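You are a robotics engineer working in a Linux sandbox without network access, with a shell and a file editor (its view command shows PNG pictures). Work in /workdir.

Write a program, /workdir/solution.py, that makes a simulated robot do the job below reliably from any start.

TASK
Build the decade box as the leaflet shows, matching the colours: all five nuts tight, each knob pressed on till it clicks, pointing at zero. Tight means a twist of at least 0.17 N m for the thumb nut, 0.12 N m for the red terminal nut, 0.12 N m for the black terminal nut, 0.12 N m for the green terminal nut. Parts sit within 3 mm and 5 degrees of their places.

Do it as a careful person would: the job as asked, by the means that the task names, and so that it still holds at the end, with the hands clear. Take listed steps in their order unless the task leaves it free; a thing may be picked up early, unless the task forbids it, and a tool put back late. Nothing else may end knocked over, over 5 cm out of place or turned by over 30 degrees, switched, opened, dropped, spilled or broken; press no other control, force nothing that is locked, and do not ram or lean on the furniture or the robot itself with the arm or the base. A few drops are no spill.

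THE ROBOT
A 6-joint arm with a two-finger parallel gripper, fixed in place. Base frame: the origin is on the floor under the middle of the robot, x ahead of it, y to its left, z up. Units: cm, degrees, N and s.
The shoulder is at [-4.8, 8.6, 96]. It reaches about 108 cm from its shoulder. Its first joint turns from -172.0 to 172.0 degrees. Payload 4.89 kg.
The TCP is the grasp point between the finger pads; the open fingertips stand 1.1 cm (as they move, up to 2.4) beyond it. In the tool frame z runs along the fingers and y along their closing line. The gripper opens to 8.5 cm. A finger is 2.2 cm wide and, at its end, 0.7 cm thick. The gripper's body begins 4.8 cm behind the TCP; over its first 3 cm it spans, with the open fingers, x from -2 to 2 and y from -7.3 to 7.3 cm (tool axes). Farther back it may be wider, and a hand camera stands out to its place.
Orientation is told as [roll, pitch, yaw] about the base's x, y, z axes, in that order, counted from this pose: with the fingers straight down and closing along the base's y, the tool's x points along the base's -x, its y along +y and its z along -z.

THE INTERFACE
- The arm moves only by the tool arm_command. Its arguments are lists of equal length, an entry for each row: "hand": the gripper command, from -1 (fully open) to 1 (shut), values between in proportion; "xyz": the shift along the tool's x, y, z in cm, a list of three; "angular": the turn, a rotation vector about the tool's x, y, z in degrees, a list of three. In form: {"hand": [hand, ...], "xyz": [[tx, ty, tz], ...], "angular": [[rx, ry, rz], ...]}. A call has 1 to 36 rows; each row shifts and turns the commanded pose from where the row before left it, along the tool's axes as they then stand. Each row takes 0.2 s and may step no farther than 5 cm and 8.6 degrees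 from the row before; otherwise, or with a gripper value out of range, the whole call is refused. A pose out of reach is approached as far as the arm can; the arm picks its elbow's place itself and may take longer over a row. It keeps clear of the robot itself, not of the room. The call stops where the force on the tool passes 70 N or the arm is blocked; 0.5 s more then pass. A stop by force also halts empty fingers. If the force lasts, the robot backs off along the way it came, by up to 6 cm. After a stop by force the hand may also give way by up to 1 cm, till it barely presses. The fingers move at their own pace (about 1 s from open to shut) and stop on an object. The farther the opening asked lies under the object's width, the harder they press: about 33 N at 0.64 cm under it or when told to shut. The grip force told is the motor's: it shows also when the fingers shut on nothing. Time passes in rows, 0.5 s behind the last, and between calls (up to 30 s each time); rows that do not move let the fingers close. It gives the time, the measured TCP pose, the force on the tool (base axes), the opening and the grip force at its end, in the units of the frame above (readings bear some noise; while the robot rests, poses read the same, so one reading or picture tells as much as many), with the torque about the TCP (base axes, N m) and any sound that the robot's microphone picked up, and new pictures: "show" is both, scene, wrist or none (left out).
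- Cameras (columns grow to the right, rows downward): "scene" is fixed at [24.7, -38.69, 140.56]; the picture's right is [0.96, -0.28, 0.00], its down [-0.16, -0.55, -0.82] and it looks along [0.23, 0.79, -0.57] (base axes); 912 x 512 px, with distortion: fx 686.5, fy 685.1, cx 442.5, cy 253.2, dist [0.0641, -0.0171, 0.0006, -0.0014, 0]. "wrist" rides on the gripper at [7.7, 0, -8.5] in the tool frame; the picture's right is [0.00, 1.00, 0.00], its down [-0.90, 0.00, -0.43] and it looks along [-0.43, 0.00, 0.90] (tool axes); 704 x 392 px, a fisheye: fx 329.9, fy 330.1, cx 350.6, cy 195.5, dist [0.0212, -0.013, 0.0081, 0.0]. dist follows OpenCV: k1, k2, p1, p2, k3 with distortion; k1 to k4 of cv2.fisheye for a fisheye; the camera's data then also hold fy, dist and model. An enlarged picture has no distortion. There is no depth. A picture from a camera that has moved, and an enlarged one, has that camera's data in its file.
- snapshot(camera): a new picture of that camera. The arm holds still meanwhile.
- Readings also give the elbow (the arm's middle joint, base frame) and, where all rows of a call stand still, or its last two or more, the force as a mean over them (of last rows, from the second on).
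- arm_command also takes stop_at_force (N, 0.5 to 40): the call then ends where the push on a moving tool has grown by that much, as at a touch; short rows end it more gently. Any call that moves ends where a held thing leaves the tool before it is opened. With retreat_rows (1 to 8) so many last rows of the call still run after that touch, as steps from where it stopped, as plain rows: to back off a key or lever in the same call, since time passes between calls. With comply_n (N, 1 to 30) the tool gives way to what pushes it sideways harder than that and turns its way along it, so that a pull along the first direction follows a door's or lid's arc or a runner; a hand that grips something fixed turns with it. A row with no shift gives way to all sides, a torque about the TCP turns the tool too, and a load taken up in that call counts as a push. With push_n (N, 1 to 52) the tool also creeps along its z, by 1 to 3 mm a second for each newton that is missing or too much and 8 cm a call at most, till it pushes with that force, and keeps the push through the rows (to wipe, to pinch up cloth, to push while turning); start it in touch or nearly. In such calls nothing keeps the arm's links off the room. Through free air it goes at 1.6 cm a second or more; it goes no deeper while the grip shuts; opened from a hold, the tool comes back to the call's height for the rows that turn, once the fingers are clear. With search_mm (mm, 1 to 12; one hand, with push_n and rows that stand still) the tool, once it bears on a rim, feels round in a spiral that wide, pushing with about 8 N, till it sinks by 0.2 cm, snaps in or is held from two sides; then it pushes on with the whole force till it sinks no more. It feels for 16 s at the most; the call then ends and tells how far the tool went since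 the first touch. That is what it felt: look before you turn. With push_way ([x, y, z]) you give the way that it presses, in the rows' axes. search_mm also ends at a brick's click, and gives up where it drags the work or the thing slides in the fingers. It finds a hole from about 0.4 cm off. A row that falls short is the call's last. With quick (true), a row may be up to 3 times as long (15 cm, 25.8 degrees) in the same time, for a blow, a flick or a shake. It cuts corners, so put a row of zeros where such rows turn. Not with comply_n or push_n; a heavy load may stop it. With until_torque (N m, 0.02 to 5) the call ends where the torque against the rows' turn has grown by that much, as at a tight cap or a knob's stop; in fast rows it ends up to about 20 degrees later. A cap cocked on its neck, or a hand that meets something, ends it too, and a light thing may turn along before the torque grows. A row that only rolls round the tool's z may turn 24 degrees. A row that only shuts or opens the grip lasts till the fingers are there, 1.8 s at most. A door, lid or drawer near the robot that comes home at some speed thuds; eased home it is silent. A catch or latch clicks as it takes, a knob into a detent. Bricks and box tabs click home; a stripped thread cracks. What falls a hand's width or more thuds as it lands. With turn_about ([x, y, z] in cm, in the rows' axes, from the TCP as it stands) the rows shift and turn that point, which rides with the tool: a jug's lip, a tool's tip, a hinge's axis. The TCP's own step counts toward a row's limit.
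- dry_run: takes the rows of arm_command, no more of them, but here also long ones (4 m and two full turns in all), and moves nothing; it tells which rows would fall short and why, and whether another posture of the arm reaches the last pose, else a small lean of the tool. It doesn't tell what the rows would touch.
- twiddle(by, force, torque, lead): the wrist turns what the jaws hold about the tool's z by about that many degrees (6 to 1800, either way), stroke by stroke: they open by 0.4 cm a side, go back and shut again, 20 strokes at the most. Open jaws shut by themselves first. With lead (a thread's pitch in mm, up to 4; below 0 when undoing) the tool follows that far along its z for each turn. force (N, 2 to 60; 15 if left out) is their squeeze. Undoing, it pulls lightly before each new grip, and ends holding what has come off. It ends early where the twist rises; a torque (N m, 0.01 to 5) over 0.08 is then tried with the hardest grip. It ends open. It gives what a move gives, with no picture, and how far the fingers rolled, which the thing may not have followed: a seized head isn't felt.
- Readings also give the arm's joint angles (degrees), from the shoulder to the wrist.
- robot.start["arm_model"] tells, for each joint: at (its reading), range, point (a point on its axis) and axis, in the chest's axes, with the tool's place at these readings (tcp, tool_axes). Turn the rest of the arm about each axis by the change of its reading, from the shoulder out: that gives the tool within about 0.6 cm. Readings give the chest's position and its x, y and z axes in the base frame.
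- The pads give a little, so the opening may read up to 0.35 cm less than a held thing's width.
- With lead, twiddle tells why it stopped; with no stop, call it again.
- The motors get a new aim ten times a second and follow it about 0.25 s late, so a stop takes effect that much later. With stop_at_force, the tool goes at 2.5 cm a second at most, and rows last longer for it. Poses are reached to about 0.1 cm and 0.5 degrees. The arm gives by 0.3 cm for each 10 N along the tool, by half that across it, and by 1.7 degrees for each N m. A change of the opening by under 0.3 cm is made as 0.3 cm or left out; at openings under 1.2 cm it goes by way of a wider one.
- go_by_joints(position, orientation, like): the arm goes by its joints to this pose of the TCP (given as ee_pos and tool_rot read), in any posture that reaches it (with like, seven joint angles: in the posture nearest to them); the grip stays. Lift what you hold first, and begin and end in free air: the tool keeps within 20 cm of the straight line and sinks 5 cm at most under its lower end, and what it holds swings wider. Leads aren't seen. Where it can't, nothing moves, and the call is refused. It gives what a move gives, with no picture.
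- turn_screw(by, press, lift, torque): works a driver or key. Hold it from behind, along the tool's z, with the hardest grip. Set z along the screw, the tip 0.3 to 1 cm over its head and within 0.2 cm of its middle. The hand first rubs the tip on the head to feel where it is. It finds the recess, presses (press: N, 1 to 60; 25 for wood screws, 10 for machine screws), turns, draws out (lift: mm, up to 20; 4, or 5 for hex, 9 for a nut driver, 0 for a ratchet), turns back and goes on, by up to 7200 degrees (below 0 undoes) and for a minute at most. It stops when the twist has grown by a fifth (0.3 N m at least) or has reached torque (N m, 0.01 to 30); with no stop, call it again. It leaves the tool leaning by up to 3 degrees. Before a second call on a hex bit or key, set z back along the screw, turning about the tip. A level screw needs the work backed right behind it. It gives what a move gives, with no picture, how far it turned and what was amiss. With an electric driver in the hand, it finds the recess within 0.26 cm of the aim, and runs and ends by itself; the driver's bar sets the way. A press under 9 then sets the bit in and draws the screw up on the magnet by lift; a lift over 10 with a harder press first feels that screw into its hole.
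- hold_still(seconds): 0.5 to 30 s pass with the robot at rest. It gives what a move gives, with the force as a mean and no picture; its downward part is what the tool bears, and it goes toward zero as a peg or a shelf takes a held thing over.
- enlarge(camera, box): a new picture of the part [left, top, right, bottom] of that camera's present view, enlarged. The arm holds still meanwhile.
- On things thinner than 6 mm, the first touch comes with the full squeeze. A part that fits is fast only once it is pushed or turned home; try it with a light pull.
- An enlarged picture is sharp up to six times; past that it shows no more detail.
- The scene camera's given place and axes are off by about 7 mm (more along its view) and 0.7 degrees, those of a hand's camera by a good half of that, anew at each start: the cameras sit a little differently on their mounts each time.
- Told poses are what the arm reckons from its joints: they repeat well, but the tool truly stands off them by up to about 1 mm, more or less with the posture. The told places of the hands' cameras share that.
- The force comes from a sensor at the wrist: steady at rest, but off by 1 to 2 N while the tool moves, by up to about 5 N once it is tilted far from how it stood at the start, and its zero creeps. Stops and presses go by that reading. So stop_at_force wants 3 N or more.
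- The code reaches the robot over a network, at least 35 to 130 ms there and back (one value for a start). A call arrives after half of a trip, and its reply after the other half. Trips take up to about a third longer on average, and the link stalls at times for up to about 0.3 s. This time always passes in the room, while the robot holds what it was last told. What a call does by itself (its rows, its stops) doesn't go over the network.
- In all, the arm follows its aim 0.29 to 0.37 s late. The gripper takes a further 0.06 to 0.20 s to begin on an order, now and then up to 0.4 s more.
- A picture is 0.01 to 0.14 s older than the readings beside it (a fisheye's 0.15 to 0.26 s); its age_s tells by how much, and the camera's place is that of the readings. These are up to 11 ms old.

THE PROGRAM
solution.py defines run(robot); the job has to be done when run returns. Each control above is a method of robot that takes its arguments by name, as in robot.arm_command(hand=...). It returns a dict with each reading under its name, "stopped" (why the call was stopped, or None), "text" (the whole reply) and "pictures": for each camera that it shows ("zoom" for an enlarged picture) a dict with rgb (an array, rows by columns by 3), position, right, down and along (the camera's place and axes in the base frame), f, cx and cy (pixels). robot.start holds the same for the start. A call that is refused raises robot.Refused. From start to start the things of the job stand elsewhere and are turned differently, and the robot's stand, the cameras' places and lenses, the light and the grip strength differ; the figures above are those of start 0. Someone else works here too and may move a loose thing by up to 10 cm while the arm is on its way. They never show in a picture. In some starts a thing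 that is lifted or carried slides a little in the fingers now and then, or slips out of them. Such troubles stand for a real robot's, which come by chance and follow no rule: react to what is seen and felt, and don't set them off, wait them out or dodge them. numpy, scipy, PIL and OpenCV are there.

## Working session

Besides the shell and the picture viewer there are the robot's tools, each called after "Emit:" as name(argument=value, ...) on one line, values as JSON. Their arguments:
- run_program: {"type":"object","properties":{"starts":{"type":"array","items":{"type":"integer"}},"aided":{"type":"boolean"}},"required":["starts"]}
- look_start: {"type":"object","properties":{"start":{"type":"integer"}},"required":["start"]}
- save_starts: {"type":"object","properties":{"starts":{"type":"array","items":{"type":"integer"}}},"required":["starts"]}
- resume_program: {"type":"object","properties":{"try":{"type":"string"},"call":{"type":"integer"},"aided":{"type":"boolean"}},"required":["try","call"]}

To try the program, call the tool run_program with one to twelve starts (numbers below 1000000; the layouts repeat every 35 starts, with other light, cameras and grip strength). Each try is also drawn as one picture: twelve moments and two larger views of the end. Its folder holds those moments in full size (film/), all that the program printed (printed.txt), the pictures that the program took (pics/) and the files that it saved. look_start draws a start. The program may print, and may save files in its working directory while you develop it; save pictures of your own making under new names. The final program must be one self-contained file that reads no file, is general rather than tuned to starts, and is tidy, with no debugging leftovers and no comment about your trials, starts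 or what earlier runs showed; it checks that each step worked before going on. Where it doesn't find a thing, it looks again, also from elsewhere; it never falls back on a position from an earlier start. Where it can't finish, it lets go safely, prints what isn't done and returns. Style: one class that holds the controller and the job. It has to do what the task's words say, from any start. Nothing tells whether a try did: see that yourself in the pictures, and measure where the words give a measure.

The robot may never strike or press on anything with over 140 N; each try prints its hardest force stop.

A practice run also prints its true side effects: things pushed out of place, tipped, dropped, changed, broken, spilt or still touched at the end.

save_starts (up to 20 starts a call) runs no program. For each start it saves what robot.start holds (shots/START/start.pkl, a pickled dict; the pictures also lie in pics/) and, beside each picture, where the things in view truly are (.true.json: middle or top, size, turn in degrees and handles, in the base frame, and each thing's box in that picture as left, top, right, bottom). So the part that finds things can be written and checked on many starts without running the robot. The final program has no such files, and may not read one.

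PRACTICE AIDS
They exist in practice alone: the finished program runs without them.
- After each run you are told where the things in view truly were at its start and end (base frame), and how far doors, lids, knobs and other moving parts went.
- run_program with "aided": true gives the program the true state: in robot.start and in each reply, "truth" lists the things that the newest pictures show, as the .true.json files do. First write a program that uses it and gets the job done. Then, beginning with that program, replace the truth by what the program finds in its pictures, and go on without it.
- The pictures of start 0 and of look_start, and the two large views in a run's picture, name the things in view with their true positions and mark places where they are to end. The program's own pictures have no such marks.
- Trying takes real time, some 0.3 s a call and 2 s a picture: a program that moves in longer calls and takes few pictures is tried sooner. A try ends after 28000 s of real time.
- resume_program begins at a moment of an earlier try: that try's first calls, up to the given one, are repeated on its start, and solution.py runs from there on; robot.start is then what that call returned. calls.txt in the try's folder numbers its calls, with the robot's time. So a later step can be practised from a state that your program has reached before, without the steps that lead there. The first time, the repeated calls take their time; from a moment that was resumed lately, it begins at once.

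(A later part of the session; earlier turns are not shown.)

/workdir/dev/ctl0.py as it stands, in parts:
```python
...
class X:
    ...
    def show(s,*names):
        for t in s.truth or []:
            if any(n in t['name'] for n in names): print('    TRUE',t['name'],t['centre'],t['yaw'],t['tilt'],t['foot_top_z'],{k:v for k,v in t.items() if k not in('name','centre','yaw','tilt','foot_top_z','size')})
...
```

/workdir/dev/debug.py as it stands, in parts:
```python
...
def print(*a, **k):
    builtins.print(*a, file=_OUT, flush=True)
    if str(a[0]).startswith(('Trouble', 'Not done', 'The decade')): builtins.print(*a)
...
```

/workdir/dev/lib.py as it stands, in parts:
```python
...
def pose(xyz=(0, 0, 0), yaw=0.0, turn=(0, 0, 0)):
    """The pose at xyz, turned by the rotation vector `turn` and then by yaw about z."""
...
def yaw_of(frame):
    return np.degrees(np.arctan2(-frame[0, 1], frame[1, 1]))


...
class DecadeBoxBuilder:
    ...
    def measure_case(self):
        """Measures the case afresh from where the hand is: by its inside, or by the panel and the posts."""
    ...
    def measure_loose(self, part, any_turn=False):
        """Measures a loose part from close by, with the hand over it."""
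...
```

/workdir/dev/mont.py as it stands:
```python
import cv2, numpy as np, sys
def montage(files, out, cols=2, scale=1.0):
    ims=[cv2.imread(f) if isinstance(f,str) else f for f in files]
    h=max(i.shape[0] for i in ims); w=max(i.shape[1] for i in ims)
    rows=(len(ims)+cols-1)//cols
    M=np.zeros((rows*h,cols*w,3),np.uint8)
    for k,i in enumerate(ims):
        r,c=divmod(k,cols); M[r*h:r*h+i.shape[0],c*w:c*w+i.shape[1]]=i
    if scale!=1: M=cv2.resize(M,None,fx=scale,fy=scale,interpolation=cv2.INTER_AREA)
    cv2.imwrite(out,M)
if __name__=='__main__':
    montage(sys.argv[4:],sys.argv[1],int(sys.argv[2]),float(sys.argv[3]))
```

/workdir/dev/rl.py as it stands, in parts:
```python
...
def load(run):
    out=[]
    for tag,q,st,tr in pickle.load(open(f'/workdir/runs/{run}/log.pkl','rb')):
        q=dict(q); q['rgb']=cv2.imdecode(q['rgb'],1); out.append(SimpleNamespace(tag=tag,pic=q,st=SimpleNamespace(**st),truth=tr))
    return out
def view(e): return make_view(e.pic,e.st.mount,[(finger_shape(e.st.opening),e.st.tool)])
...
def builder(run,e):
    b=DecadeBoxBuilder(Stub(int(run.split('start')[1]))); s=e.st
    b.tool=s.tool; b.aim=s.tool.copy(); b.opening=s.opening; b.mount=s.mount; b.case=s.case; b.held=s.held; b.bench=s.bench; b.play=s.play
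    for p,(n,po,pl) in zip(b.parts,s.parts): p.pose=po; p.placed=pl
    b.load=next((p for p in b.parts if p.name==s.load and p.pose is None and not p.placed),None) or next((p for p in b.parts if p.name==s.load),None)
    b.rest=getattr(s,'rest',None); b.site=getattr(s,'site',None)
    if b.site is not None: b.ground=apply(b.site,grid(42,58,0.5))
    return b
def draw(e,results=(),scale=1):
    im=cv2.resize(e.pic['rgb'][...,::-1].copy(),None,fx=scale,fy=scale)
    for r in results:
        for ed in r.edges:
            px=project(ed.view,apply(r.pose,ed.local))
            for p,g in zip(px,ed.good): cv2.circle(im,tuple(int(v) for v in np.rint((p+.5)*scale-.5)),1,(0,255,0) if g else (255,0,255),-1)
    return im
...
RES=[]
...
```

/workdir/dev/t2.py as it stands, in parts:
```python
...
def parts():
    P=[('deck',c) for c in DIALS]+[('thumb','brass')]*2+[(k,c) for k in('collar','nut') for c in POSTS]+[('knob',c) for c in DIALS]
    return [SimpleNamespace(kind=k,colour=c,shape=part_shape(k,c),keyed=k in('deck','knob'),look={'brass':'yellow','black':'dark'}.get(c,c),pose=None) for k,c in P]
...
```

View /tmp/v.png

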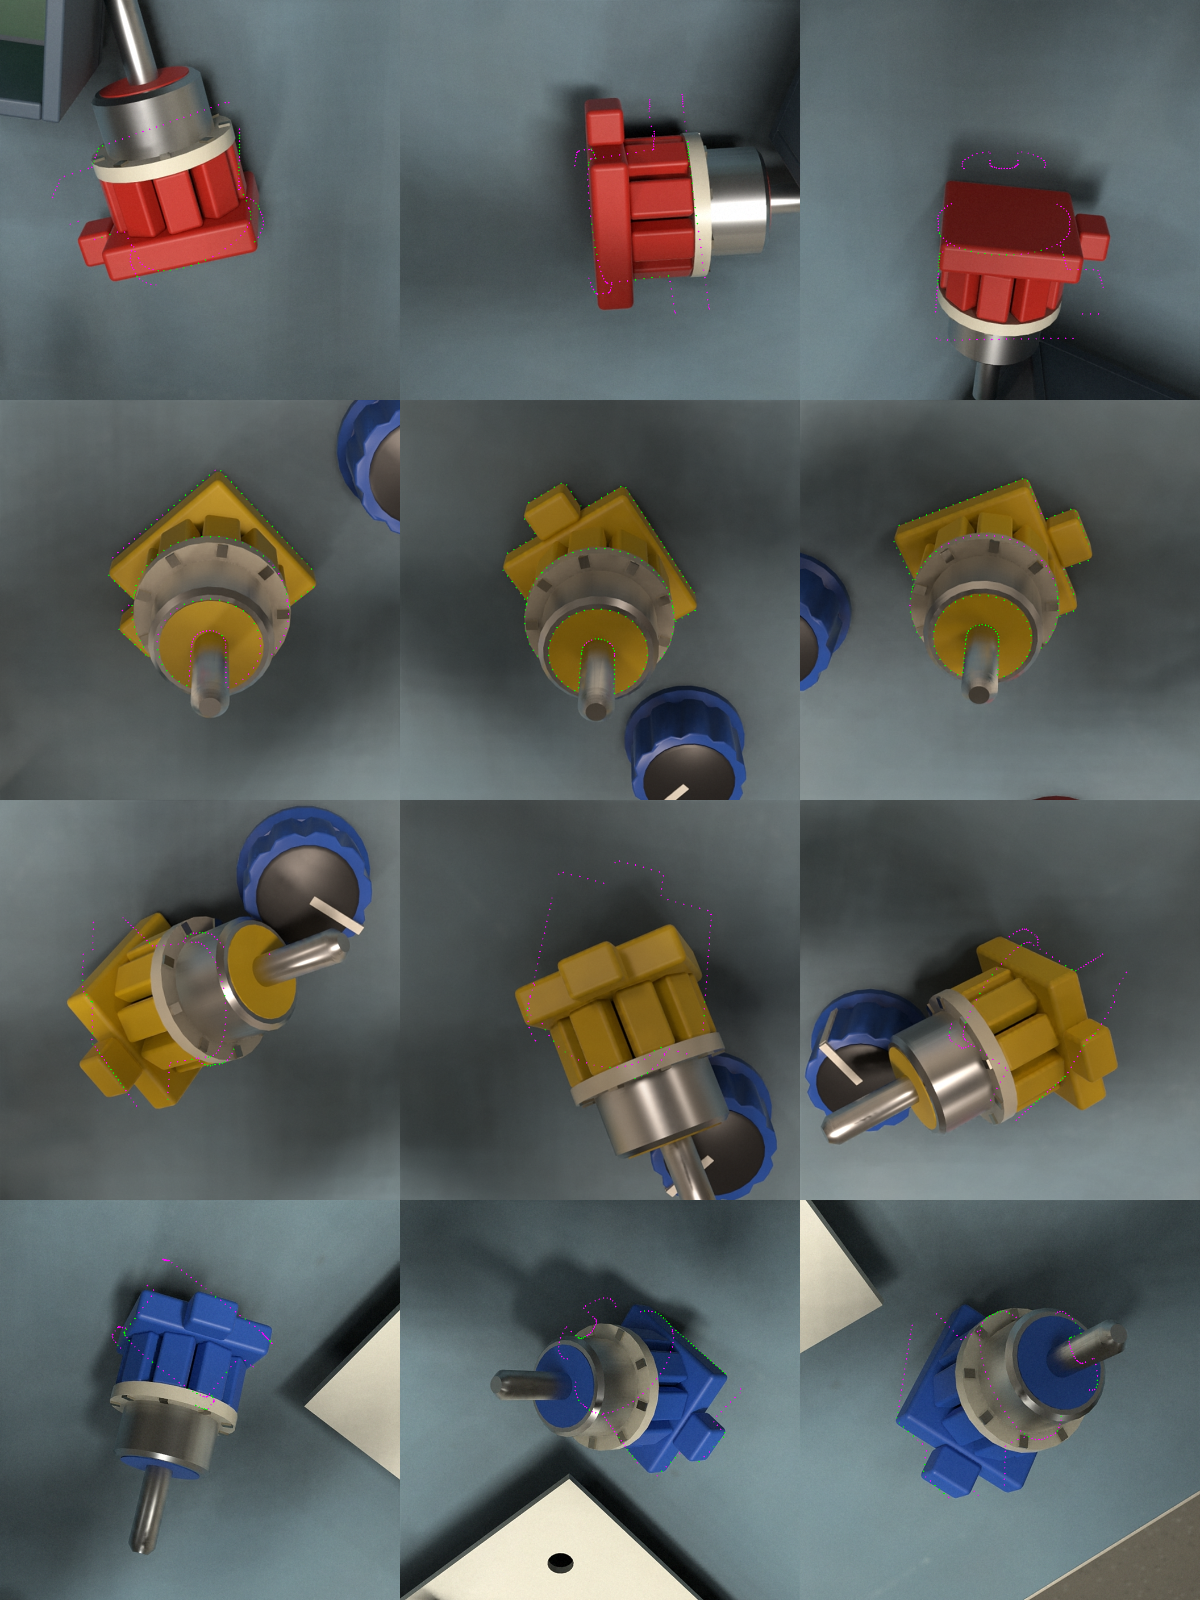

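```bash
cd /workdir && cat > dev/show.sh <<'EOF'
#!/bin/sh
# show.sh run from_pattern nth lines
awk -v p="$2" -v n="${3:-1}" -v m="${4:-40}" '$0 ~ p {c++} c>=n && !/fit measure_loose/ && !/fit measure_case/ && k<m {print; k++}' /workdir/runs/$1/debug.txt | sed -e 's/; the commanded pose is now the measured one//' -e 's/the force on the tool changed by as much as was asked/touch/' -e 's/arm_command //' | cut -c1-${5:-170}
EOF
chmod +x dev/show.sh; dev/show.sh 020_start14 "INJECTED" 1 62
```

```text
Trouble INJECTED drop of red deck row 3 of 20 [38.826 56.776 85.365]
Trouble: the red deck slipped out of the fingers.
  take_stock red deck t 78.0 #25
  survey  t 80.8 #27
   case [63.833 37.546 74.029] -93.93787734745898 [('red deck', [38.8, 55.3]), ('yellow deck', [72.7, 62.3]), ('green deck', [72.2, 52.4]), ('blue deck', [39.8, 45.6]), (
      TRUE red switch deck [39.2, 52.7, 75.8] -174.0 92 [73.9, 77.7]
install red deck t 99.0 #33
  pick red deck t 99.0 #33
  inspect red deck t 99.0 #33
      think [39.183 52.714 75.714] tilt 91 heading -84
      TRUE red switch deck [39.2, 52.7, 75.8] -174.0 92 [73.9, 77.7]
    grasp [39.272 51.845 76.959] yaw 96 lean 1 crowd 0.00 stretch 49.8 roll -52 0.2s
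    held [-3.476 -0.     1.663] w 2.21 g 40.2
  put_down  t 144.1 #43
    place [38.85  64.461 75.545] tilt 92 lean 2 0.2s
    #46 t 154.4 [38.19, 60.95, 76.99] [0.1, -2.0, 79.5] F [0.0, 0.4, 0.2] Tz -0.01 w 2.21 g 39.1   stopped in row 13: touch
  pick red deck t 158.0 #48
  inspect red deck t 158.0 #48
      think [38.342 61.85  75.722] tilt 91 heading -102
      TRUE red switch deck [38.3, 61.9, 75.8] 169.0 92 [73.8, 77.7]
    grasp [37.902 59.731 76.68 ] yaw 78 lean 41 crowd 0.01 stretch 43.2 roll -29 0.1s
    held [-2.767 -0.     4.195] w 2.21 g 39.4
  put_down  t 183.0 #58
    place [38.767 64.382 74.253] tilt 11 lean 39 0.3s
    #59 t 184.9 [37.88, 59.7, 85.08] [-0.2, -41.6, 78.3] F [-0.7, 0.2, 0.4] Tz -0.1 w 0.0 g 28.3   stopped in row 6: the held thing left the tool
Trouble: the red deck slipped out of the fingers.
  take_stock red deck t 184.9 #59
  survey  t 188.2 #61
   case [63.837 37.553 74.029] -93.91718703060856 [('red deck', [38.4, 62.2]), ('yellow deck', [72.7, 62.3]), ('green deck', [72.2, 52.4]), ('blue deck', [39.9, 45.7]), (
install red deck t 207.0 #67
  pick red deck t 207.0 #67
  inspect red deck t 207.0 #67
      think [38.585 62.665 76.684] tilt 0 heading 0
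      TRUE red switch deck [38.6, 62.7, 76.7] 166.0 0 [74.0, 79.3]
    grasp [38.499 62.323 78.847] yaw 76 lean 0 crowd 0.00 stretch 59.4 roll -24 0.4s
      TRUE red switch deck [38.6, 62.7, 76.7] 166.0 0 [74.0, 79.3]
    grasp [38.511 62.293 78.847] yaw 46 lean 0 crowd 0.00 stretch 59.4 roll 6 0.6s
      TRUE red switch deck [38.6, 62.7, 76.7] 166.0 0 [74.0, 79.3]
    held [0.02  0.    4.841] w 2.21 g 39.8
  lower_onto red deck t 253.6 #80
    #81 t 255.3 [38.42, 62.24, 86.93] [-0.1, 0.3, 45.5] F [0.3, 0.4, -0.2] Tz -0.01 w 0.0 g 25.7   stopped in row 6: the held thing left the tool
Trouble: the red deck slipped out of the fingers.
  take_stock red deck t 255.3 #81
  survey  t 258.6 #83
   case [63.833 37.56  74.029] -93.90591273445833 [('red deck', [38.5, 62.2]), ('yellow deck', [72.7, 62.4]), ('green deck', [72.2, 52.4]), ('blue deck', [39.8, 45.7]), (
install red deck t 282.3 #91
  pick red deck t 282.3 #91
  inspect red deck t 282.3 #91
      think [38.647 62.657 76.684] tilt 0 heading 0
      TRUE red switch deck [38.7, 62.7, 76.7] 168.0 0 [74.0, 79.3]
    grasp [38.575 62.312 78.847] yaw 78 lean 0 crowd 0.00 stretch 59.4 roll -27 0.6s
      TRUE red switch deck [38.7, 62.7, 76.7] 168.0 0 [74.0, 79.3]
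    grasp [38.599 62.231 78.847] yaw 48 lean 0 crowd 0.00 stretch 59.4 roll 3 0.5s
      TRUE red switch deck [38.7, 62.7, 76.7] 168.0 0 [74.0, 79.3]
    held [-0.02   0.     4.791] w 2.21 g 39.3
  lower_onto red deck t 334.9 #104
    #105 t 336.6 [38.55, 62.21, 86.73] [0.1, 0.1, 48.0] F [-0.2, 0.0, -0.2] Tz -0.02 w 0.0 g 32.4   stopped in row 5: the held thing left the tool
Trouble: the red deck slipped out of the fingers.
  take_stock red deck t 336.6 #105
  survey  t 339.4 #107
   case [63.825 37.575 74.029] -93.87998770134192 [('red deck', [35.0, 62.4]), ('yellow deck', [72.7, 62.3]), ('green deck', [72.2, 52.4]), ('blue deck', [39.8, 45.7]), (
      TRUE red switch deck [34.2, 64.1, 75.4] -13.0 92 [73.9, 77.0]
```

```bash
cd /workdir && dev/show.sh 020_start14 "INJECTED" 2 400 | grep -v "survey\|case \[\|^  pick\|fit \|^  inspect\|run_down\|tighten" | head -90 | cut -c1-150
```

```text
Trouble INJECTED drop of brass thumb nut row 6 of 15 [71.538 40.219 85.22 ]
    #253 t 673.6 [59.17, 47.91, 85.19] [0.2, 0.1, 156.3] F [0.1, -0.1, -0.4] Tz 0.0 w 0.0 g 28.5 thud  
Trouble: the brass thumb nut slipped out of the fingers.
  take_stock brass thumb nut t 673.6 #253
      TRUE thumb nut [74.0, 37.3, 75.2] -159.0 90 [74.0, 76.4]
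install brass thumb nut t 696.0 #261
      think [73.934 37.199 75.096] tilt 93 heading -80
      TRUE thumb nut [74.0, 37.3, 75.2] -159.0 90 [74.0, 76.4]
      TRUE thumb nut [74.2, 29.3, 74.8] 70.0 0 [74.0, 75.6]
    grasp [74.151 36.788 76.974] yaw 100 lean 5 crowd 0.74 stretch 67.8 roll -83 1.1s
    held [-1.136  0.     1.87 ] w 2.39 g 39.4
  put_down  t 732.9 #271
    place [75.953 23.556 75.199] tilt 90 lean 0 0.5s
    #274 t 744.1 [75.1, 22.86, 76.96] [-0.1, 0.2, 39.9] F [0.3, 0.5, -0.1] Tz 0.01 w 2.39 g 39.6   stopped in row 13: touch
      think [75.464 22.757 75.089] tilt 91 heading -141
      TRUE thumb nut [75.4, 22.9, 75.2] 129.0 90 [73.9, 76.5]
      TRUE thumb nut [74.2, 29.3, 74.8] 70.0 0 [74.0, 75.6]
    grasp [75.182 22.525 76.687] yaw 39 lean 1 crowd 0.00 stretch 61.3 roll -32 0.2s
    held [-1.115  0.     1.609] w 2.31 g 39.9
  put_down  t 770.6 #286
    place [75.953 23.556 75.204] tilt 90 lean 0 0.2s
    #289 t 780.3 [75.19, 22.87, 76.7] [-0.7, -0.2, 39.9] F [0.1, 0.1, 0.3] Tz 0.02 w 2.31 g 39.6   stopped in row 13: touch
      think [75.415 23.006 75.057] tilt 92 heading -140
      TRUE thumb nut [75.4, 23.1, 75.2] 130.0 90 [73.8, 76.6]
      TRUE thumb nut [74.2, 29.3, 74.8] 70.0 0 [74.0, 75.6]
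    grasp [75.119 22.765 76.651] yaw 40 lean 2 crowd 0.00 stretch 61.0 roll -32 0.2s
    held [-1.122 -0.     1.571] w 2.31 g 39.6
  put_down  t 806.3 #301
    place [75.953 23.556 75.204] tilt 90 lean 0 0.2s
    #304 t 816.1 [75.12, 22.85, 76.62] [-0.7, 0.0, 39.7] F [0.1, 0.6, -0.3] Tz 0.0 w 2.31 g 39.9   stopped in row 14: touch
      think [75.355 22.979 75.051] tilt 92 heading -140
      TRUE thumb nut [75.4, 23.1, 75.2] 130.0 90 [73.8, 76.6]
      TRUE thumb nut [74.2, 29.3, 74.8] 70.0 0 [74.0, 75.6]
    grasp [75.068 22.733 76.646] yaw 40 lean 2 crowd 0.00 stretch 61.0 roll -33 0.2s
    held [-1.129 -0.     1.615] w 2.31 g 39.9
  put_down  t 842.3 #316
    place [75.953 23.556 75.204] tilt 90 lean 0 0.2s
    #319 t 852.1 [75.07, 22.84, 76.71] [0.0, 0.2, 39.7] F [-0.1, 0.7, 0.1] Tz 0.01 w 2.31 g 40.2   stopped in row 14: touch
      think [75.318 22.991 75.017] tilt 92 heading -141
      TRUE thumb nut [75.3, 23.1, 75.2] 129.0 90 [73.8, 76.6]
      TRUE thumb nut [74.2, 29.3, 74.8] 70.0 0 [74.0, 75.6]
    grasp [75.02  22.752 76.611] yaw 39 lean 2 crowd 0.00 stretch 60.9 roll -32 0.2s
    held [-1.193 -0.     1.592] w 2.31 g 40.2
  put_down  t 878.5 #331
    place [75.953 23.556 75.204] tilt 90 lean 0 0.2s
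    #334 t 888.5 [75.0, 22.85, 76.62] [0.3, -0.6, 39.7] F [0.4, -0.1, -0.5] Tz 0.01 w 2.31 g 39.6   stopped in row 15: touch
Trouble: no grip on the brass thumb nut lets it be put in its place.
  take_stock brass thumb nut t 892.3 #336
      TRUE thumb nut [75.3, 23.1, 75.2] 130.0 90 [73.8, 76.6]
install brass thumb nut t 913.9 #344
      think [75.304 23.036 75.022] tilt 92 heading -140
      TRUE thumb nut [75.3, 23.1, 75.2] 130.0 90 [73.8, 76.6]
      TRUE thumb nut [74.2, 29.3, 74.8] 70.0 0 [74.0, 75.6]
    grasp [75.    22.78  76.613] yaw 40 lean 2 crowd 0.00 stretch 60.7 roll -32 0.2s
    held [-1.164  0.     1.553] w 2.31 g 39.8
  put_down  t 950.0 #354
    place [76.319 17.567 75.204] tilt 90 lean 0 0.2s
    #357 t 960.0 [75.45, 16.81, 76.58] [0.2, 0.0, 39.9] F [0.2, 0.3, -0.5] Tz 0.01 w 2.31 g 40.2   stopped in row 14: touch
      think [75.701 17.001 75.052] tilt 92 heading -141
      TRUE thumb nut [75.7, 17.1, 75.2] 130.0 90 [73.8, 76.6]
      TRUE thumb nut [74.2, 29.3, 74.8] 70.0 0 [74.0, 75.6]
    grasp [74.246 15.802 76.717] yaw 39 lean 42 crowd 0.00 stretch 46.2 roll -39 0.1s
    held [-0.951  0.     3.077] w 2.35 g 39.5
  put_down  t 987.1 #369
    place [75.735 16.893 74.133] tilt 11 lean 39 0.2s
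    #372 t 999.6 [76.0, 15.76, 77.16] [-0.2, 39.0, -75.2] F [-0.6, 0.7, 0.4] Tz -0.06 w 2.35 g 39.5   stopped in row 14: touch
      think [75.674 16.716 74.844] tilt 0 heading -0
      TRUE thumb nut [75.7, 16.8, 74.8] 94.0 0 [74.0, 75.6]
      TRUE thumb nut [74.2, 29.3, 74.8] 70.0 0 [74.0, 75.6]
    grasp [75.674 16.716 77.083] yaw 140 lean 0 crowd 0.00 stretch 60.6 roll -137 0.1s
      TRUE thumb nut [75.7, 16.8, 74.8] 94.0 0 [74.0, 75.6]
      TRUE thumb nut [74.2, 29.3, 74.8] 70.0 0 [74.0, 75.6]
    held [-0.01   0.     3.021] w 2.39 g 40.2
  lower_onto brass thumb nut t 1025.1 #385
      TRUE thumb nut [58.7, 47.3, 82.4] 120.0 0 [81.6, 83.2]
      TRUE thumb nut [74.2, 29.3, 74.8] 70.0 0 [74.0, 75.6]
      think [58.699 47.26  82.286] yaw 26.6 tilt 0.9
    settled [-0.023  0.005  0.001] [0.04 0.27 0.22] t 1035.8
    #393 t 1037.9 [61.08, 47.02, 82.81] [-0.2, -0.1, 166.8] F [0.3, 0.1, -3.5] Tz 0.0 w 2.39 g 40.0   stopped in row 8: touch
    foot [ 0.059 -0.059  5.131]
    #394 t 1039.2 [61.15, 47.07, 82.84] [-0.4, 0.1, 166.4] F [0.3, 0.6, -1.2] Tz 0.0 w 3.13 g 0.0   
    #395 t 1041.5 [60.96, 46.94, 82.27] [0.1, 0.1, 166.8] F [0.1, 0.4, -1.0] Tz 0.01 w 3.13 g 0.0   
    #396 t 1046.8 [60.94, 47.04, 82.24] [0.0, 0.1, -168.4] F [0.4, 2.7, -1.3] Tz 0.03 w 2.35 g 39.6   
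    #397 t 1050.4 [60.98, 47.03, 82.16] [-0.1, -0.1, -131.7] F [-0.5, 3.2, -1.3] Tz 0.04 w 2.35 g 40.0   
    #398 t 1055.6 [60.96, 47.04, 82.2] [-0.2, 0.1, -168.0] F [-0.4, 3.0, -1.4] Tz 0.01 w 2.35 g 39.6   
    #399 t 1059.2 [60.98, 47.03, 82.13] [-0.2, 0.0, -131.8] F [-1.0, 2.9, -1.3] Tz 0.03 w 2.35 g 40.0   
    #400 t 1064.6 [60.98, 47.05, 82.15] [0.0, -0.2, -168.1] F [-0.1, 2.8, -1.2] Tz 0.01 w 2.39 g 39.7   
    #401 t 1069.0 [60.95, 47.02, 82.08] [0.1, 0.1, -131.7] F [-1.5, 2.9, -1.1] Tz 0.03 w 2.39 g 39.9   
    #402 t 1074.2 [60.94, 47.03, 82.05] [-0.1, 0.1, -168.2] F [0.3, 3.6, -1.4] Tz 0.0 w 2.35 g 39.9   
    #403 t 1077.8 [60.96, 47.02, 81.99] [0.0, -0.1, -131.8] F [-0.5, 2.9, -1.4] Tz 0.03 w 2.35 g 39.7   
```

```bash
cd /workdir && dev/show.sh 020_start14 "INJECTED" 3 400 | grep -v "survey\|case \[\|^  pick\|fit \|^  inspect\|run_down\|tighten" | head -36 | cut -c1-150; echo ==========; dev/show.sh 020_start12 "INJECTED" 1 400 | grep -v "survey\|case \[\|^  pick\|fit \|^  inspect\|run_down\|tighten\|^install\|take_stock" | head -64 | cut -c1-150
```

```text
Trouble INJECTED drop of green collar row 16 of 25 [61.825 32.296 84.9  ]
Trouble: the green collar slipped out of the fingers.
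  take_stock green collar t 1305.1 #495
      TRUE green terminal collar [61.9, 32.3, 79.2] -144.0 0 [78.6, 79.8]
install green collar t 1338.0 #507
      think [61.924 32.192 79.158] tilt 1 heading 45
      TRUE green terminal collar [61.9, 32.3, 79.2] -144.0 0 [78.6, 79.8]
    grasp [61.943 32.211 81.276] yaw 45 lean 1 crowd 0.91 stretch 54.3 roll -27 0.3s
    #516 t 1356.4 [62.0, 32.26, 83.02] [-0.1, 0.7, 44.9] F [0.1, 0.6, -0.4] Tz 0.02 w 2.75 g 0.4   stopped in row 4: touch
Trouble: the hand met something on its way to the green collar.
  take_stock green collar t 1358.6 #518
      TRUE green terminal collar [61.9, 32.3, 79.2] -144.0 0 [78.6, 79.8]
install green collar t 1391.4 #530
      think [61.951 32.227 79.097] tilt 1 heading 57
      TRUE green terminal collar [61.9, 32.3, 79.2] -144.0 0 [78.6, 79.8]
    grasp [61.963 32.245 81.215] yaw 70 lean 1 crowd 1.10 stretch 54.2 roll -52 0.5s
    #539 t 1409.7 [62.0, 32.28, 83.04] [0.3, 0.4, 70.1] F [-0.5, 0.4, 0.2] Tz 0.03 w 2.83 g 0.3   stopped in row 4: touch
Trouble: the hand met something on its way to the green collar.
  take_stock green collar t 1412.0 #541
      TRUE green terminal collar [61.9, 32.3, 79.2] -144.0 0 [78.6, 79.8]
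  make_room green collar t 1454.4 #555
      think [61.928 32.247 79.107] tilt 0 heading 48
      TRUE green terminal collar [61.9, 32.3, 79.2] -144.0 0 [78.6, 79.8]
  drag green collar t 1464.0 #561
    #564 t 1473.4 [61.92, 32.27, 82.23] [0.0, 0.0, 75.2] F [-0.1, 0.4, -1.2] Tz 0.04 w 0.0 g 32.6   stopped in row 9: touch
    #565 t 1476.6 [59.5, 30.93, 82.34] [-0.3, -0.7, 75.0] F [0.1, 0.3, -1.4] Tz 0.0 w 0.0 g 32.8   stopped in row 12: touch
install green collar t 1496.8 #572
      think [61.678 31.977 79.134] tilt 0 heading 142
      TRUE green terminal collar [61.7, 32.1, 79.2] -144.0 0 [78.6, 79.8]
    grasp [61.673 31.981 81.252] yaw 120 lean 0 crowd 0.97 stretch 53.6 roll -102 0.3s
    held [0.059 0.    2.736] w 1.89 g 39.7
  lower_onto green collar t 1526.9 #582
      TRUE green terminal collar [59.3, 35.1, 83.0] -147.0 1 [82.3, 83.6]
      think [59.293 35.08  82.824] yaw -3.7 tilt 0.3
    settled [-0.028  0.023  0.005] [-0.1  -0.14  0.19] t 1534.8
    #590 t 1537.2 [60.3, 33.4, 82.93] [-0.3, -0.3, 116.3] F [-1.2, 3.1, -2.6] Tz 0.03 w 1.89 g 39.3   stopped in row 9: touch
==========
Trouble INJECTED drop of green deck row 5 of 16 [73.508 51.169 86.974]
Trouble: the green deck slipped out of the fingers.
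      TRUE green switch deck [72.4, 46.5, 75.8] 165.0 92 [73.9, 77.7]
Trouble: the green deck isn't where it seemed to be.
      TRUE green switch deck [72.4, 46.5, 75.8] 165.0 92 [73.9, 77.7]
Trouble: the green deck isn't where it seemed to be.
      TRUE green switch deck [72.4, 46.5, 75.8] 165.0 92 [73.9, 77.7]
      think [72.346 46.686 75.821] tilt 92 heading -105
      TRUE green switch deck [72.4, 46.5, 75.8] 165.0 92 [73.9, 77.7]
    grasp [71.771 44.592 76.761] yaw 75 lean 42 crowd 2.57 stretch 57.7 roll -53 1.6s
    #123 t 385.1 [71.48, 43.34, 80.83] [0.1, -41.6, 74.7] F [0.4, -2.6, 0.3] Tz 0.04 w 3.08 g 0.0   stopped in row 11: touch
Trouble: the hand met something on its way to the green deck.
      TRUE green switch deck [72.4, 46.5, 75.8] 165.0 92 [73.9, 77.7]
      TRUE green switch deck [72.4, 46.5, 75.8] 165.0 92 [73.9, 77.7]
Trouble: the green deck wasn't found.
      TRUE green switch deck [72.4, 46.5, 75.8] 165.0 92 [73.9, 77.7]
      think [72.33  46.688 75.833] tilt 92 heading -106
      TRUE green switch deck [72.4, 46.5, 75.8] 165.0 92 [73.9, 77.7]
    grasp [71.738 44.595 76.768] yaw -106 lean 42 crowd 2.55 stretch 57.6 roll 128 0.9s
    #151 t 499.0 [71.34, 43.34, 80.84] [-0.3, 42.1, -106.3] F [0.3, -3.4, 1.4] Tz 0.08 w 3.08 g 0.9   stopped in row 11: touch
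Trouble: the hand met something on its way to the green deck.
      TRUE green switch deck [72.4, 46.5, 75.8] 165.0 92 [73.9, 77.7]
  make_room green deck t 526.8 #162
      think [72.312 46.686 75.814] tilt 92 heading -105
      TRUE green switch deck [72.4, 46.5, 75.8] 165.0 92 [73.9, 77.7]
  drag green deck t 566.1 #168
    #171 t 580.0 [72.37, 46.71, 79.24] [-0.1, 0.1, 0.0] F [-0.1, -0.5, 2.6] Tz 0.03 w 0.0 g 34.4   stopped in row 15: touch
      TRUE green switch deck [72.5, 46.5, 75.8] 167.0 92 [73.9, 77.7]
      think [72.446 46.644 75.828] tilt 92 heading -103
      TRUE green switch deck [72.5, 46.5, 75.8] 167.0 92 [73.9, 77.7]
    grasp [72.041 44.51  76.77 ] yaw 77 lean 42 crowd 2.52 stretch 59.0 roll -56 0.9s
    #187 t 647.1 [71.82, 43.17, 80.02] [5.2, -41.8, 73.4] F [-0.7, -2.9, 1.3] Tz -0.05 w 3.12 g 0.7   stopped in row 14: touch
Trouble: the hand met something on its way to the green deck.
      TRUE green switch deck [72.5, 46.5, 75.8] 167.0 92 [73.9, 77.7]
      TRUE green switch deck [72.5, 46.5, 75.8] 167.0 92 [73.9, 77.7]
Trouble: the green deck wasn't found.
      TRUE green switch deck [72.5, 46.5, 75.8] 167.0 92 [73.9, 77.7]
      think [72.431 46.627 75.866] tilt 92 heading -103
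      TRUE green switch deck [72.5, 46.5, 75.8] 167.0 92 [73.9, 77.7]
    grasp [72.483 45.703 77.081] yaw 77 lean 9 crowd 2.16 stretch 72.0 roll -54 1.0s
    #216 t 759.0 [72.64, 45.76, 77.31] [9.3, -1.9, 76.6] F [2.0, -0.1, 0.2] Tz -0.03 w 3.04 g 0.0   stopped in row 7: touch
    held [-3.38   0.     1.968] w 2.2 g 42.6
  put_down  t 761.1 #218
    place [61.079 33.307 75.543] tilt 92 lean 10 0.4s
    #221 t 771.5 [59.69, 30.09, 77.41] [9.9, -2.0, 60.0] F [-0.2, -0.7, 0.5] Tz -0.04 w 2.16 g 43.1   stopped in row 12: touch
      think [59.757 31.032 75.813] tilt 92 heading -120
      TRUE green switch deck [59.8, 30.9, 75.8] 151.0 92 [73.8, 77.7]
    grasp [58.68  29.14  76.741] yaw 60 lean 42 crowd 0.00 stretch 36.6 roll -50 0.1s
    held [-2.736 -0.     4.133] w 2.2 g 42.6
  put_down  t 798.9 #233
    place [59.752 31.516 74.251] tilt 11 lean 39 0.3s
    #236 t 811.4 [59.7, 32.09, 79.13] [0.1, 39.2, 90.1] F [-0.6, 1.9, 0.4] Tz 0.06 w 2.2 g 42.7   stopped in row 14: touch
      think [59.722 31.942 76.682] tilt 0 heading 0
      TRUE green switch deck [59.7, 31.9, 76.7] 179.0 0 [74.0, 79.3]
    grasp [59.718 31.59  78.845] yaw 54 lean 0 crowd 0.00 stretch 51.3 roll -36 0.5s
      TRUE green switch deck [59.7, 31.9, 76.7] 179.0 0 [74.0, 79.3]
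    grasp [59.721 31.59  78.845] yaw 54 lean 0 crowd 0.00 stretch 51.3 roll -36 0.5s
      TRUE green switch deck [59.7, 31.9, 76.7] 179.0 0 [74.0, 79.3]
    held [ 0.001 -0.     4.783] w 2.2 g 42.7
  lower_onto green deck t 840.4 #251
      TRUE green switch deck [64.4, 46.1, 84.7] -91.0 0 [82.0, 87.4]
      think [64.401 46.174 84.757] yaw -91.1 tilt 1.0
    settled [ 0.034 -0.008 -0.041] [-0.24 -0.27 -0.01] t 853.4
    #260 t 855.3 [66.18, 45.09, 79.8] [0.4, -0.6, 144.5] F [0.6, -0.9, -0.3] Tz -0.02 w 2.2 g 42.5   stopped in row 6: touch
```

```bash
cd /workdir/dev && OMP_NUM_THREADS=1 python3 t6.py 020_start12:1,2,3 020_start14:16; cd ..; dev/show.sh 020_start12 "Trouble: the case isn" 1 3; grep -n -B12 "Trouble: the case isn" runs/020_start12/debug.txt | cut -c1-170; grep -B6 "didn't close" runs/020_start16/debug.txt | grep -v "fit meas" | cut -c1-200; grep -n "  inspect" runs/020_start14/debug.txt | wc -l
```

```text
020_start12 43 green deck share 0.26 [74.2 47.7 75.2] tilt 98 head -6 TRUE [([72.4, 46.5, 75.8], 165.0, 92, [73.9, 77.7])] 4s
020_start12 52 green deck share 0.20 [73.4 47.2 74.7] tilt 112 head -59 TRUE [([72.4, 46.5, 75.8], 165.0, 92, [73.9, 77.7])] 4s
020_start12 63 green deck share 0.61 [72.3 46.7 75.8] tilt 92 head -105 TRUE [([72.4, 46.5, 75.8], 165.0, 92, [73.9, 77.7])] 4s
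020_start14 188 green collar share 0.67 [62.  32.2 79.1] tilt 1 head 57 TRUE [([61.9, 32.3, 79.2], -144.0, 0, [78.6, 79.8])] 2s
Trouble: the case isn't where it was.
  take_stock blue deck t 920.2 #299
  survey  t 922.7 #301
389-      TRUE blue switch deck [63.5, 63.8, 76.7] -140.0 0 [74.0, 79.3]
390-    held [0.003 0.    4.783] w 2.2 g 43.1
391-  lower_onto blue deck t 902.3 #287
392-      fit measure_case 136 [-0.01  -0.014  0.   ] [ 0.    0.   -0.02] share 0.55 409
393-      fit measure_load 137 [-0.048 -0.015  0.044] [-0.77  0.41 -0.  ] share 0.83 232
394-      fit measure_load 137 [-0.048 -0.015  0.045] [-0.77  0.42  0.18] share 0.83 231
395-      TRUE blue switch deck [64.1, 41.6, 84.8] -91.0 0 [82.1, 87.4]
396-      think [64.101 41.757 84.771] yaw -91.3 tilt 1.0
397-    settled [0.041 0.073 0.004] [-0.03 -0.11 -0.18] t 914.9
398-    #296 arm_command t 917.3 [66.0, 40.58, 79.48] [0.1, 0.9, 143.5] F [-0.3, -0.4, 0.8] Tz 0.02 w 2.2 g 42.6   stopped in row 9: the force on the tool changed by as m
399-    foot [-0.046 -0.068  0.714]
400-      fit measure_case 138 [0.053 0.208 0.   ] [ 0.    0.   -0.48] share 0.31 481
401:Trouble: the case isn't where it was.
      TRUE red switch deck [77.0, 73.7, 76.7] 109.0 0 [74.0, 79.3]
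    grasp [75.642 73.441 79.149] yaw 9 lean 40 crowd 0.09 stretch 80.3 roll 28 0.1s
      TRUE red switch deck [77.0, 73.7, 76.7] 109.0 0 [74.0, 79.3]
Trouble: the fingers didn't close on the red deck.
--
      TRUE thumb nut [75.3, 51.7, 79.4] -121.0 0 [78.6, 80.2]
install red collar t 543.5 #226
  pick red collar t 543.5 #226
    grasp [52.083 45.184 76.857] yaw -25 lean 0 crowd 0.00 stretch 53.4 roll 57 0.1s
      TRUE red terminal collar [52.1, 45.3, 74.6] 115.0 0 [74.0, 75.2]
Trouble: the fingers didn't close on the red collar.
20
```

View /tmp/v.png

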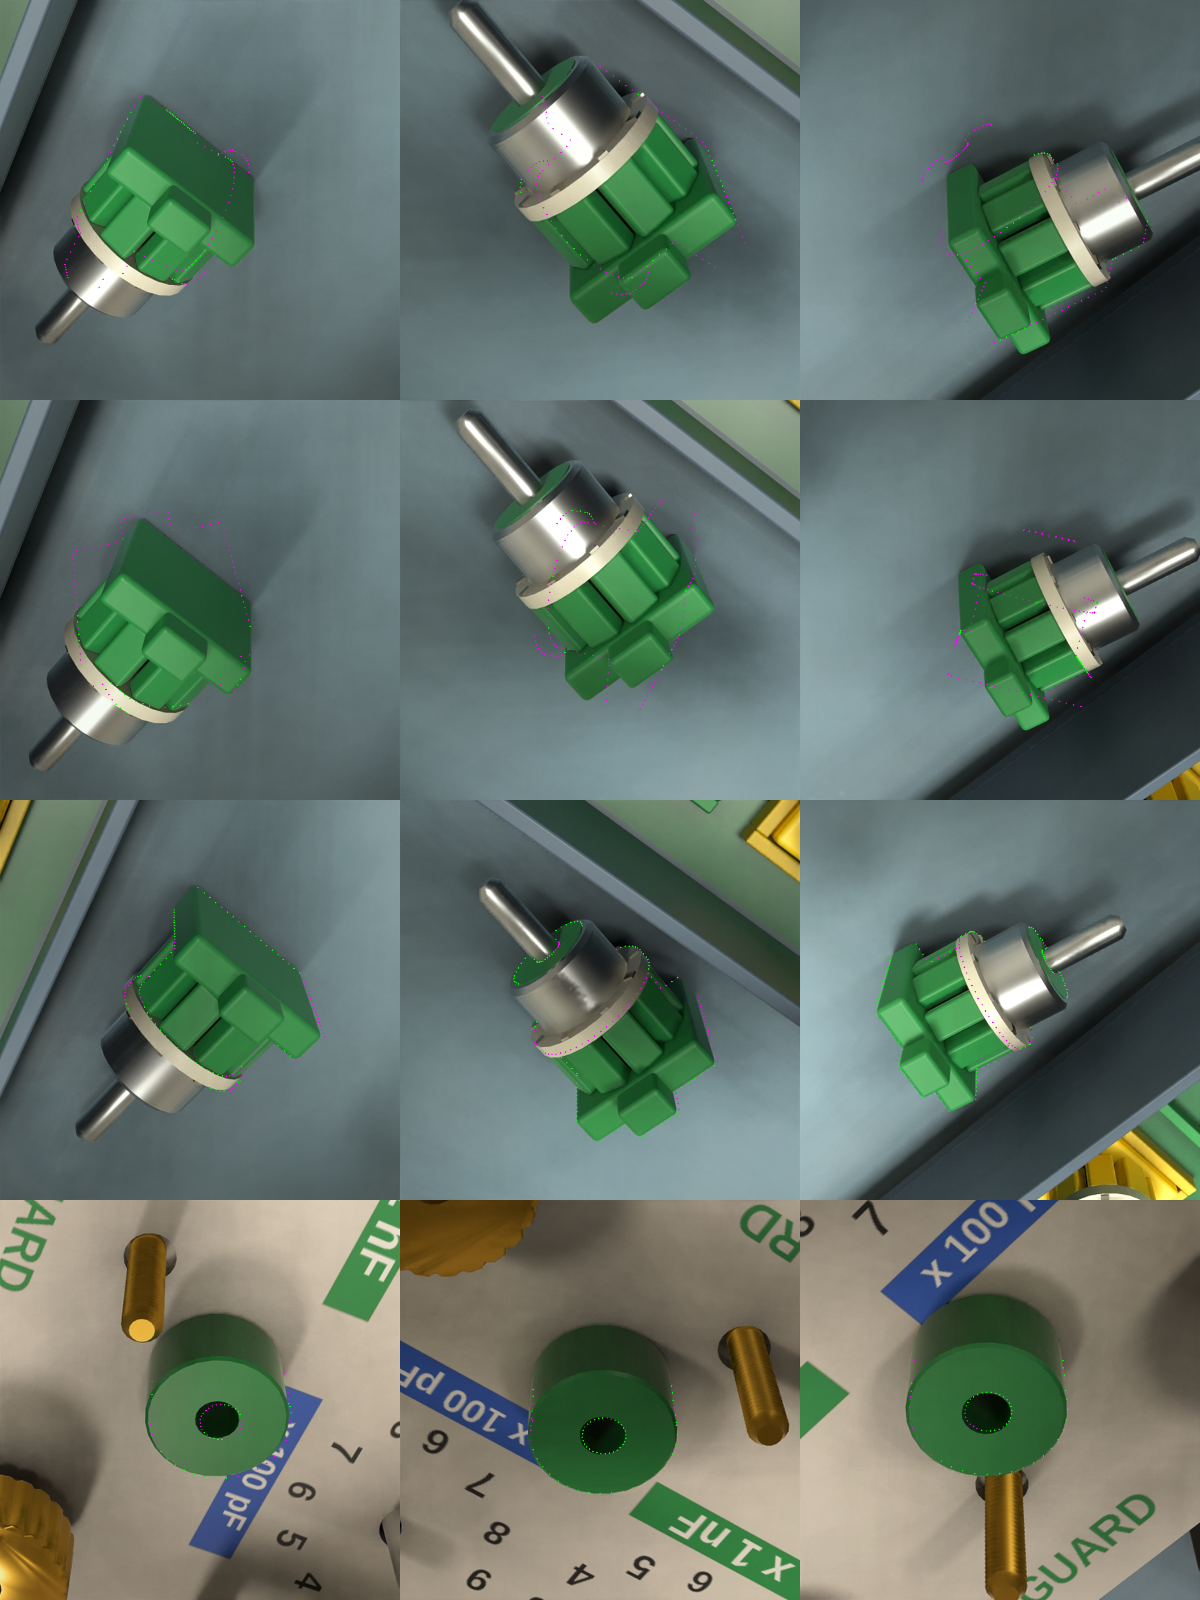

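```bash
cd /workdir && grep -A1 "didn't close" runs/020_start16/debug.txt | cut -c1-100; python3 - <<'EOF'
import pickle,re
C=pickle.load(open('runs/020_start16/calls.pkl','rb'))
txt=open('runs/020_start16/debug.txt').read()
for m in re.finditer(r"didn't close.*\n.*#(\d+)",txt):
    n=int(m.group(1))
    for c in C[n-4:n+2]:
        r=c[4]; print(c[0],c[1],c[2],{k:r.get(k) for k in('time','ee_pos','ft_force','gripper_width','grip_force','stopped')})
    print()
EOF
dev/show.sh 020_start8 "install blue knob" 1 400 | grep -v "^  survey\|case \[\|^  pick\|fit \|^  inspect\|run_down\|tighten\|take_stock" | head -30 | cut -c1-150; grep "case \[" runs/020_start8/debug.txt | sed 's/.*red knob/red knob/; s/.*yellow knob/yellow knob/' | sed 's/.*green knob/green knob/' | cut -c1-140
```

```text
Trouble: the fingers didn't close on the red deck.
  take_stock red deck t 71.1 #24
--
Trouble: the fingers didn't close on the red collar.
  take_stock red collar t 554.1 #231
21 enlarge measure_loose {'time': None, 'ee_pos': None, 'ft_force': None, 'gripper_width': None, 'grip_force': None, 'stopped': None}
22 arm_command pick {'time': 67.7, 'ee_pos': [74.19, 73.6, 80.74], 'ft_force': [1.4, 0.1, 0.5], 'gripper_width': 3.08, 'grip_force': 0.0, 'stopped': None}
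23 arm_command pick {'time': 69.8, 'ee_pos': [75.1, 73.44, 79.29], 'ft_force': [0.9, -0.6, 0.4], 'gripper_width': 3.08, 'grip_force': 0.0, 'stopped': None}
24 arm_command pick {'time': 71.1, 'ee_pos': [74.95, 73.6, 79.89], 'ft_force': [-4.0, -0.8, 6.5], 'gripper_width': 0.61, 'grip_force': 22.8, 'stopped': None}
25 arm_command take_stock {'time': 72.6, 'ee_pos': [74.96, 73.59, 79.87], 'ft_force': [1.5, 0.0, -0.1], 'gripper_width': 1.29, 'grip_force': 0.2, 'stopped': None}
26 arm_command take_stock {'time': 74.5, 'ee_pos': [74.6, 72.86, 85.06], 'ft_force': [1.4, 0.0, 0.0], 'gripper_width': 1.29, 'grip_force': 0.0, 'stopped': None}

228 enlarge measure_loose {'time': None, 'ee_pos': None, 'ft_force': None, 'gripper_width': None, 'grip_force': None, 'stopped': None}
229 arm_command pick {'time': 550.7, 'ee_pos': [52.04, 45.21, 78.84], 'ft_force': [-0.1, -0.1, 0.6], 'gripper_width': 2.81, 'grip_force': 0.2, 'stopped': None}
230 arm_command pick {'time': 552.8, 'ee_pos': [52.09, 45.26, 76.84], 'ft_force': [-0.4, -0.2, 0.6], 'gripper_width': 2.81, 'grip_force': 0.0, 'stopped': None}
231 arm_command pick {'time': 554.1, 'ee_pos': [52.08, 45.26, 76.84], 'ft_force': [-0.9, -0.3, 0.4], 'gripper_width': 0.0, 'grip_force': 19.6, 'stopped': None}
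232 arm_command take_stock {'time': 555.2, 'ee_pos': [52.08, 45.26, 76.84], 'ft_force': [-0.9, -0.2, 0.6], 'gripper_width': 0.8, 'grip_force': 0.0, 'stopped': None}
233 arm_command take_stock {'time': 557.5, 'ee_pos': [52.07, 45.29, 84.72], 'ft_force': [-0.6, -0.1, -0.3], 'gripper_width': 0.8, 'grip_force': 0.1, 'stopped': None}

install blue knob t 1674.5 #683
    grasp [56.937 69.159 77.164] yaw 29 lean 30 crowd 0.06 stretch 65.1 roll 16 0.7s
Trouble: the blue knob isn't where it was.
install blue knob t 1699.1 #693
      think [57.685 69.601 74.914] tilt 0 heading 0
    grasp [56.981 69.226 77.144] yaw 28 lean 30 crowd 0.07 stretch 65.3 roll 17 0.8s
Trouble: the blue knob isn't where it was.
install blue knob t 1739.0 #709
      think [57.677 69.607 74.914] tilt 0 heading 0
    grasp [57.004 69.178 77.144] yaw 33 lean 30 crowd 0.01 stretch 64.9 roll 12 0.7s
Trouble: the blue knob isn't where it was.
install blue knob t 1793.7 #730
Trouble: the blue knob wasn't found.
install blue knob t 1819.6 #741
Trouble: the blue knob wasn't found.
install blue knob t 1845.5 #752
Trouble: the blue knob wasn't found.
install blue knob t 1879.5 #765
Trouble: the blue knob wasn't found.
install blue knob t 1905.1 #776
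Trouble: the blue knob wasn't found.
install blue knob t 1931.3 #787
Trouble: the blue knob wasn't found.
Not done: blue knob.
green knob', [50.5, 58.5]), ('blue knob', [57.6, 69.5])]
green knob', [50.5, 58.5]), ('blue knob', [57.6, 69.5])]
green knob', [50.5, 58.5]), ('blue knob', [57.6, 69.6])]
green knob', [50.5, 58.5]), ('blue knob', [57.6, 69.5])]
green knob', [50.5, 58.5]), ('blue knob', [57.6, 69.6])]
green knob', [50.5, 58.5]), ('blue knob', [57.6, 69.5])]
green knob', [50.5, 58.5]), ('blue knob', [57.6, 69.5])]
   case [56.407 42.661 74.019] -89.2998090718287 [('blue knob', [57.7, 69.5])]
   case [56.391 42.674 74.019] -89.3453390523904 [('blue knob', [57.6, 69.5])]
   case [56.419 42.674 74.019] -89.34227886483663 [('blue knob', None)]
   case [56.382 42.708 74.019] -89.43942297737999 [('blue knob', None)]
   case [56.409 42.673 74.019] -89.32772354276806 [('blue knob', None)]
   case [56.41  42.673 74.019] -89.393404774149 [('blue knob', None)]
   case [56.392 42.673 74.019] -89.39463027536483 [('blue knob', None)]
   case [56.409 42.661 74.019] -89.36037215450798 [('blue knob', None)]
```

```bash
cd /workdir && grep -A3 "didn't close" runs/020_start16/debug.txt | grep "case \[" | sed 's/.*red deck/red deck/; s/.*red collar/red collar/' | cut -c1-60;  grep "case \[" runs/020_start16/debug.txt | sed -n 2p | cut -c1-120; grep -B2 "blue knob isn't" runs/020_start8/debug.txt | cut -c1-150; cd dev; cat > _a.py <<'EOF'
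from rl import *
ims=[]
run='020_start8'; L=load(run); I=[i for i,e in enumerate(L) if e.tag=='measure_loose' and e.st.time>1674][:2]
for i in I:
    e=L[i]; b=builder(run,e); b.zoom_on=lambda *a: view(e); p=b.parts[-1]; del RES[:]
    try: b.measure_loose(p,True)
    except RuntimeError as x: print(x)
    print(i,RES[-1].share,RES[-1].pose[:3,3],yaw_of(RES[-1].pose)); ims.append(draw(e,RES[-1:]))
run='020_start12'; L=load(run); e=L[138]; b=builder(run,e); b.zoom_on=lambda *a: view(e); b.load=None
try: b.measure_case()
except RuntimeError as x: print(x)
ims.append(draw(e,RES[-1:]))
run='020_start16'; L=load(run); I=[i for i,e in enumerate(L) if e.tag=='measure_loose'][1:2]
for i in I:
    e=L[i]; b=builder(run,e); b.zoom_on=lambda *a: view(e); p=b.parts[0]; del RES[:]; b.measure_loose(p); print(RES[-1].share,RES[-1].pose[:3,3]); ims.append(draw(e,RES[-1:]))
montage(ims,'/tmp/v.png',2,0.8)
EOF
OMP_NUM_THREADS=1 python3 _a.py
```

```text
red collar', [52.1, 45.2]), ('black collar', [81.8, 26.6]), 
red collar', [58.9, 44.6]), ('black collar', [81.8, 26.6]), 
   case [78.857 42.467 74.129] -90.57302763967266 [('red deck', [76.7, 73.4]), ('yellow deck', [61.9, 53.2]), ('green de
      fit measure_loose 203 [0. 0. 0.] [ 0.  0. -0.] share 0.00 0
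      fit measure_loose 203 [0. 0. 0.] [0. 0. 0.] share 0.00 0
Trouble: the blue knob isn't where it was.
--
      fit measure_loose 213 [ 0. -0.  0.] [ 0.  0. -0.] share 0.00 0
      fit measure_loose 213 [0. 0. 0.] [0. 0. 0.] share 0.00 0
Trouble: the blue knob isn't where it was.
--
      fit measure_loose 223 [0. 0. 0.] [ 0.  0. -0.] share 0.00 0
      fit measure_loose 223 [0. 0. 0.] [0. 0. 0.] share 0.00 0
Trouble: the blue knob isn't where it was.
the blue knob isn't where it was
203 0.0 [57.634 69.547 74.039] -0.0
the blue knob isn't where it was
213 0.0 [57.685 69.601 74.019] -0.0
the case isn't where it was
0.6550218340611353 [76.482 73.554 74.189]
```

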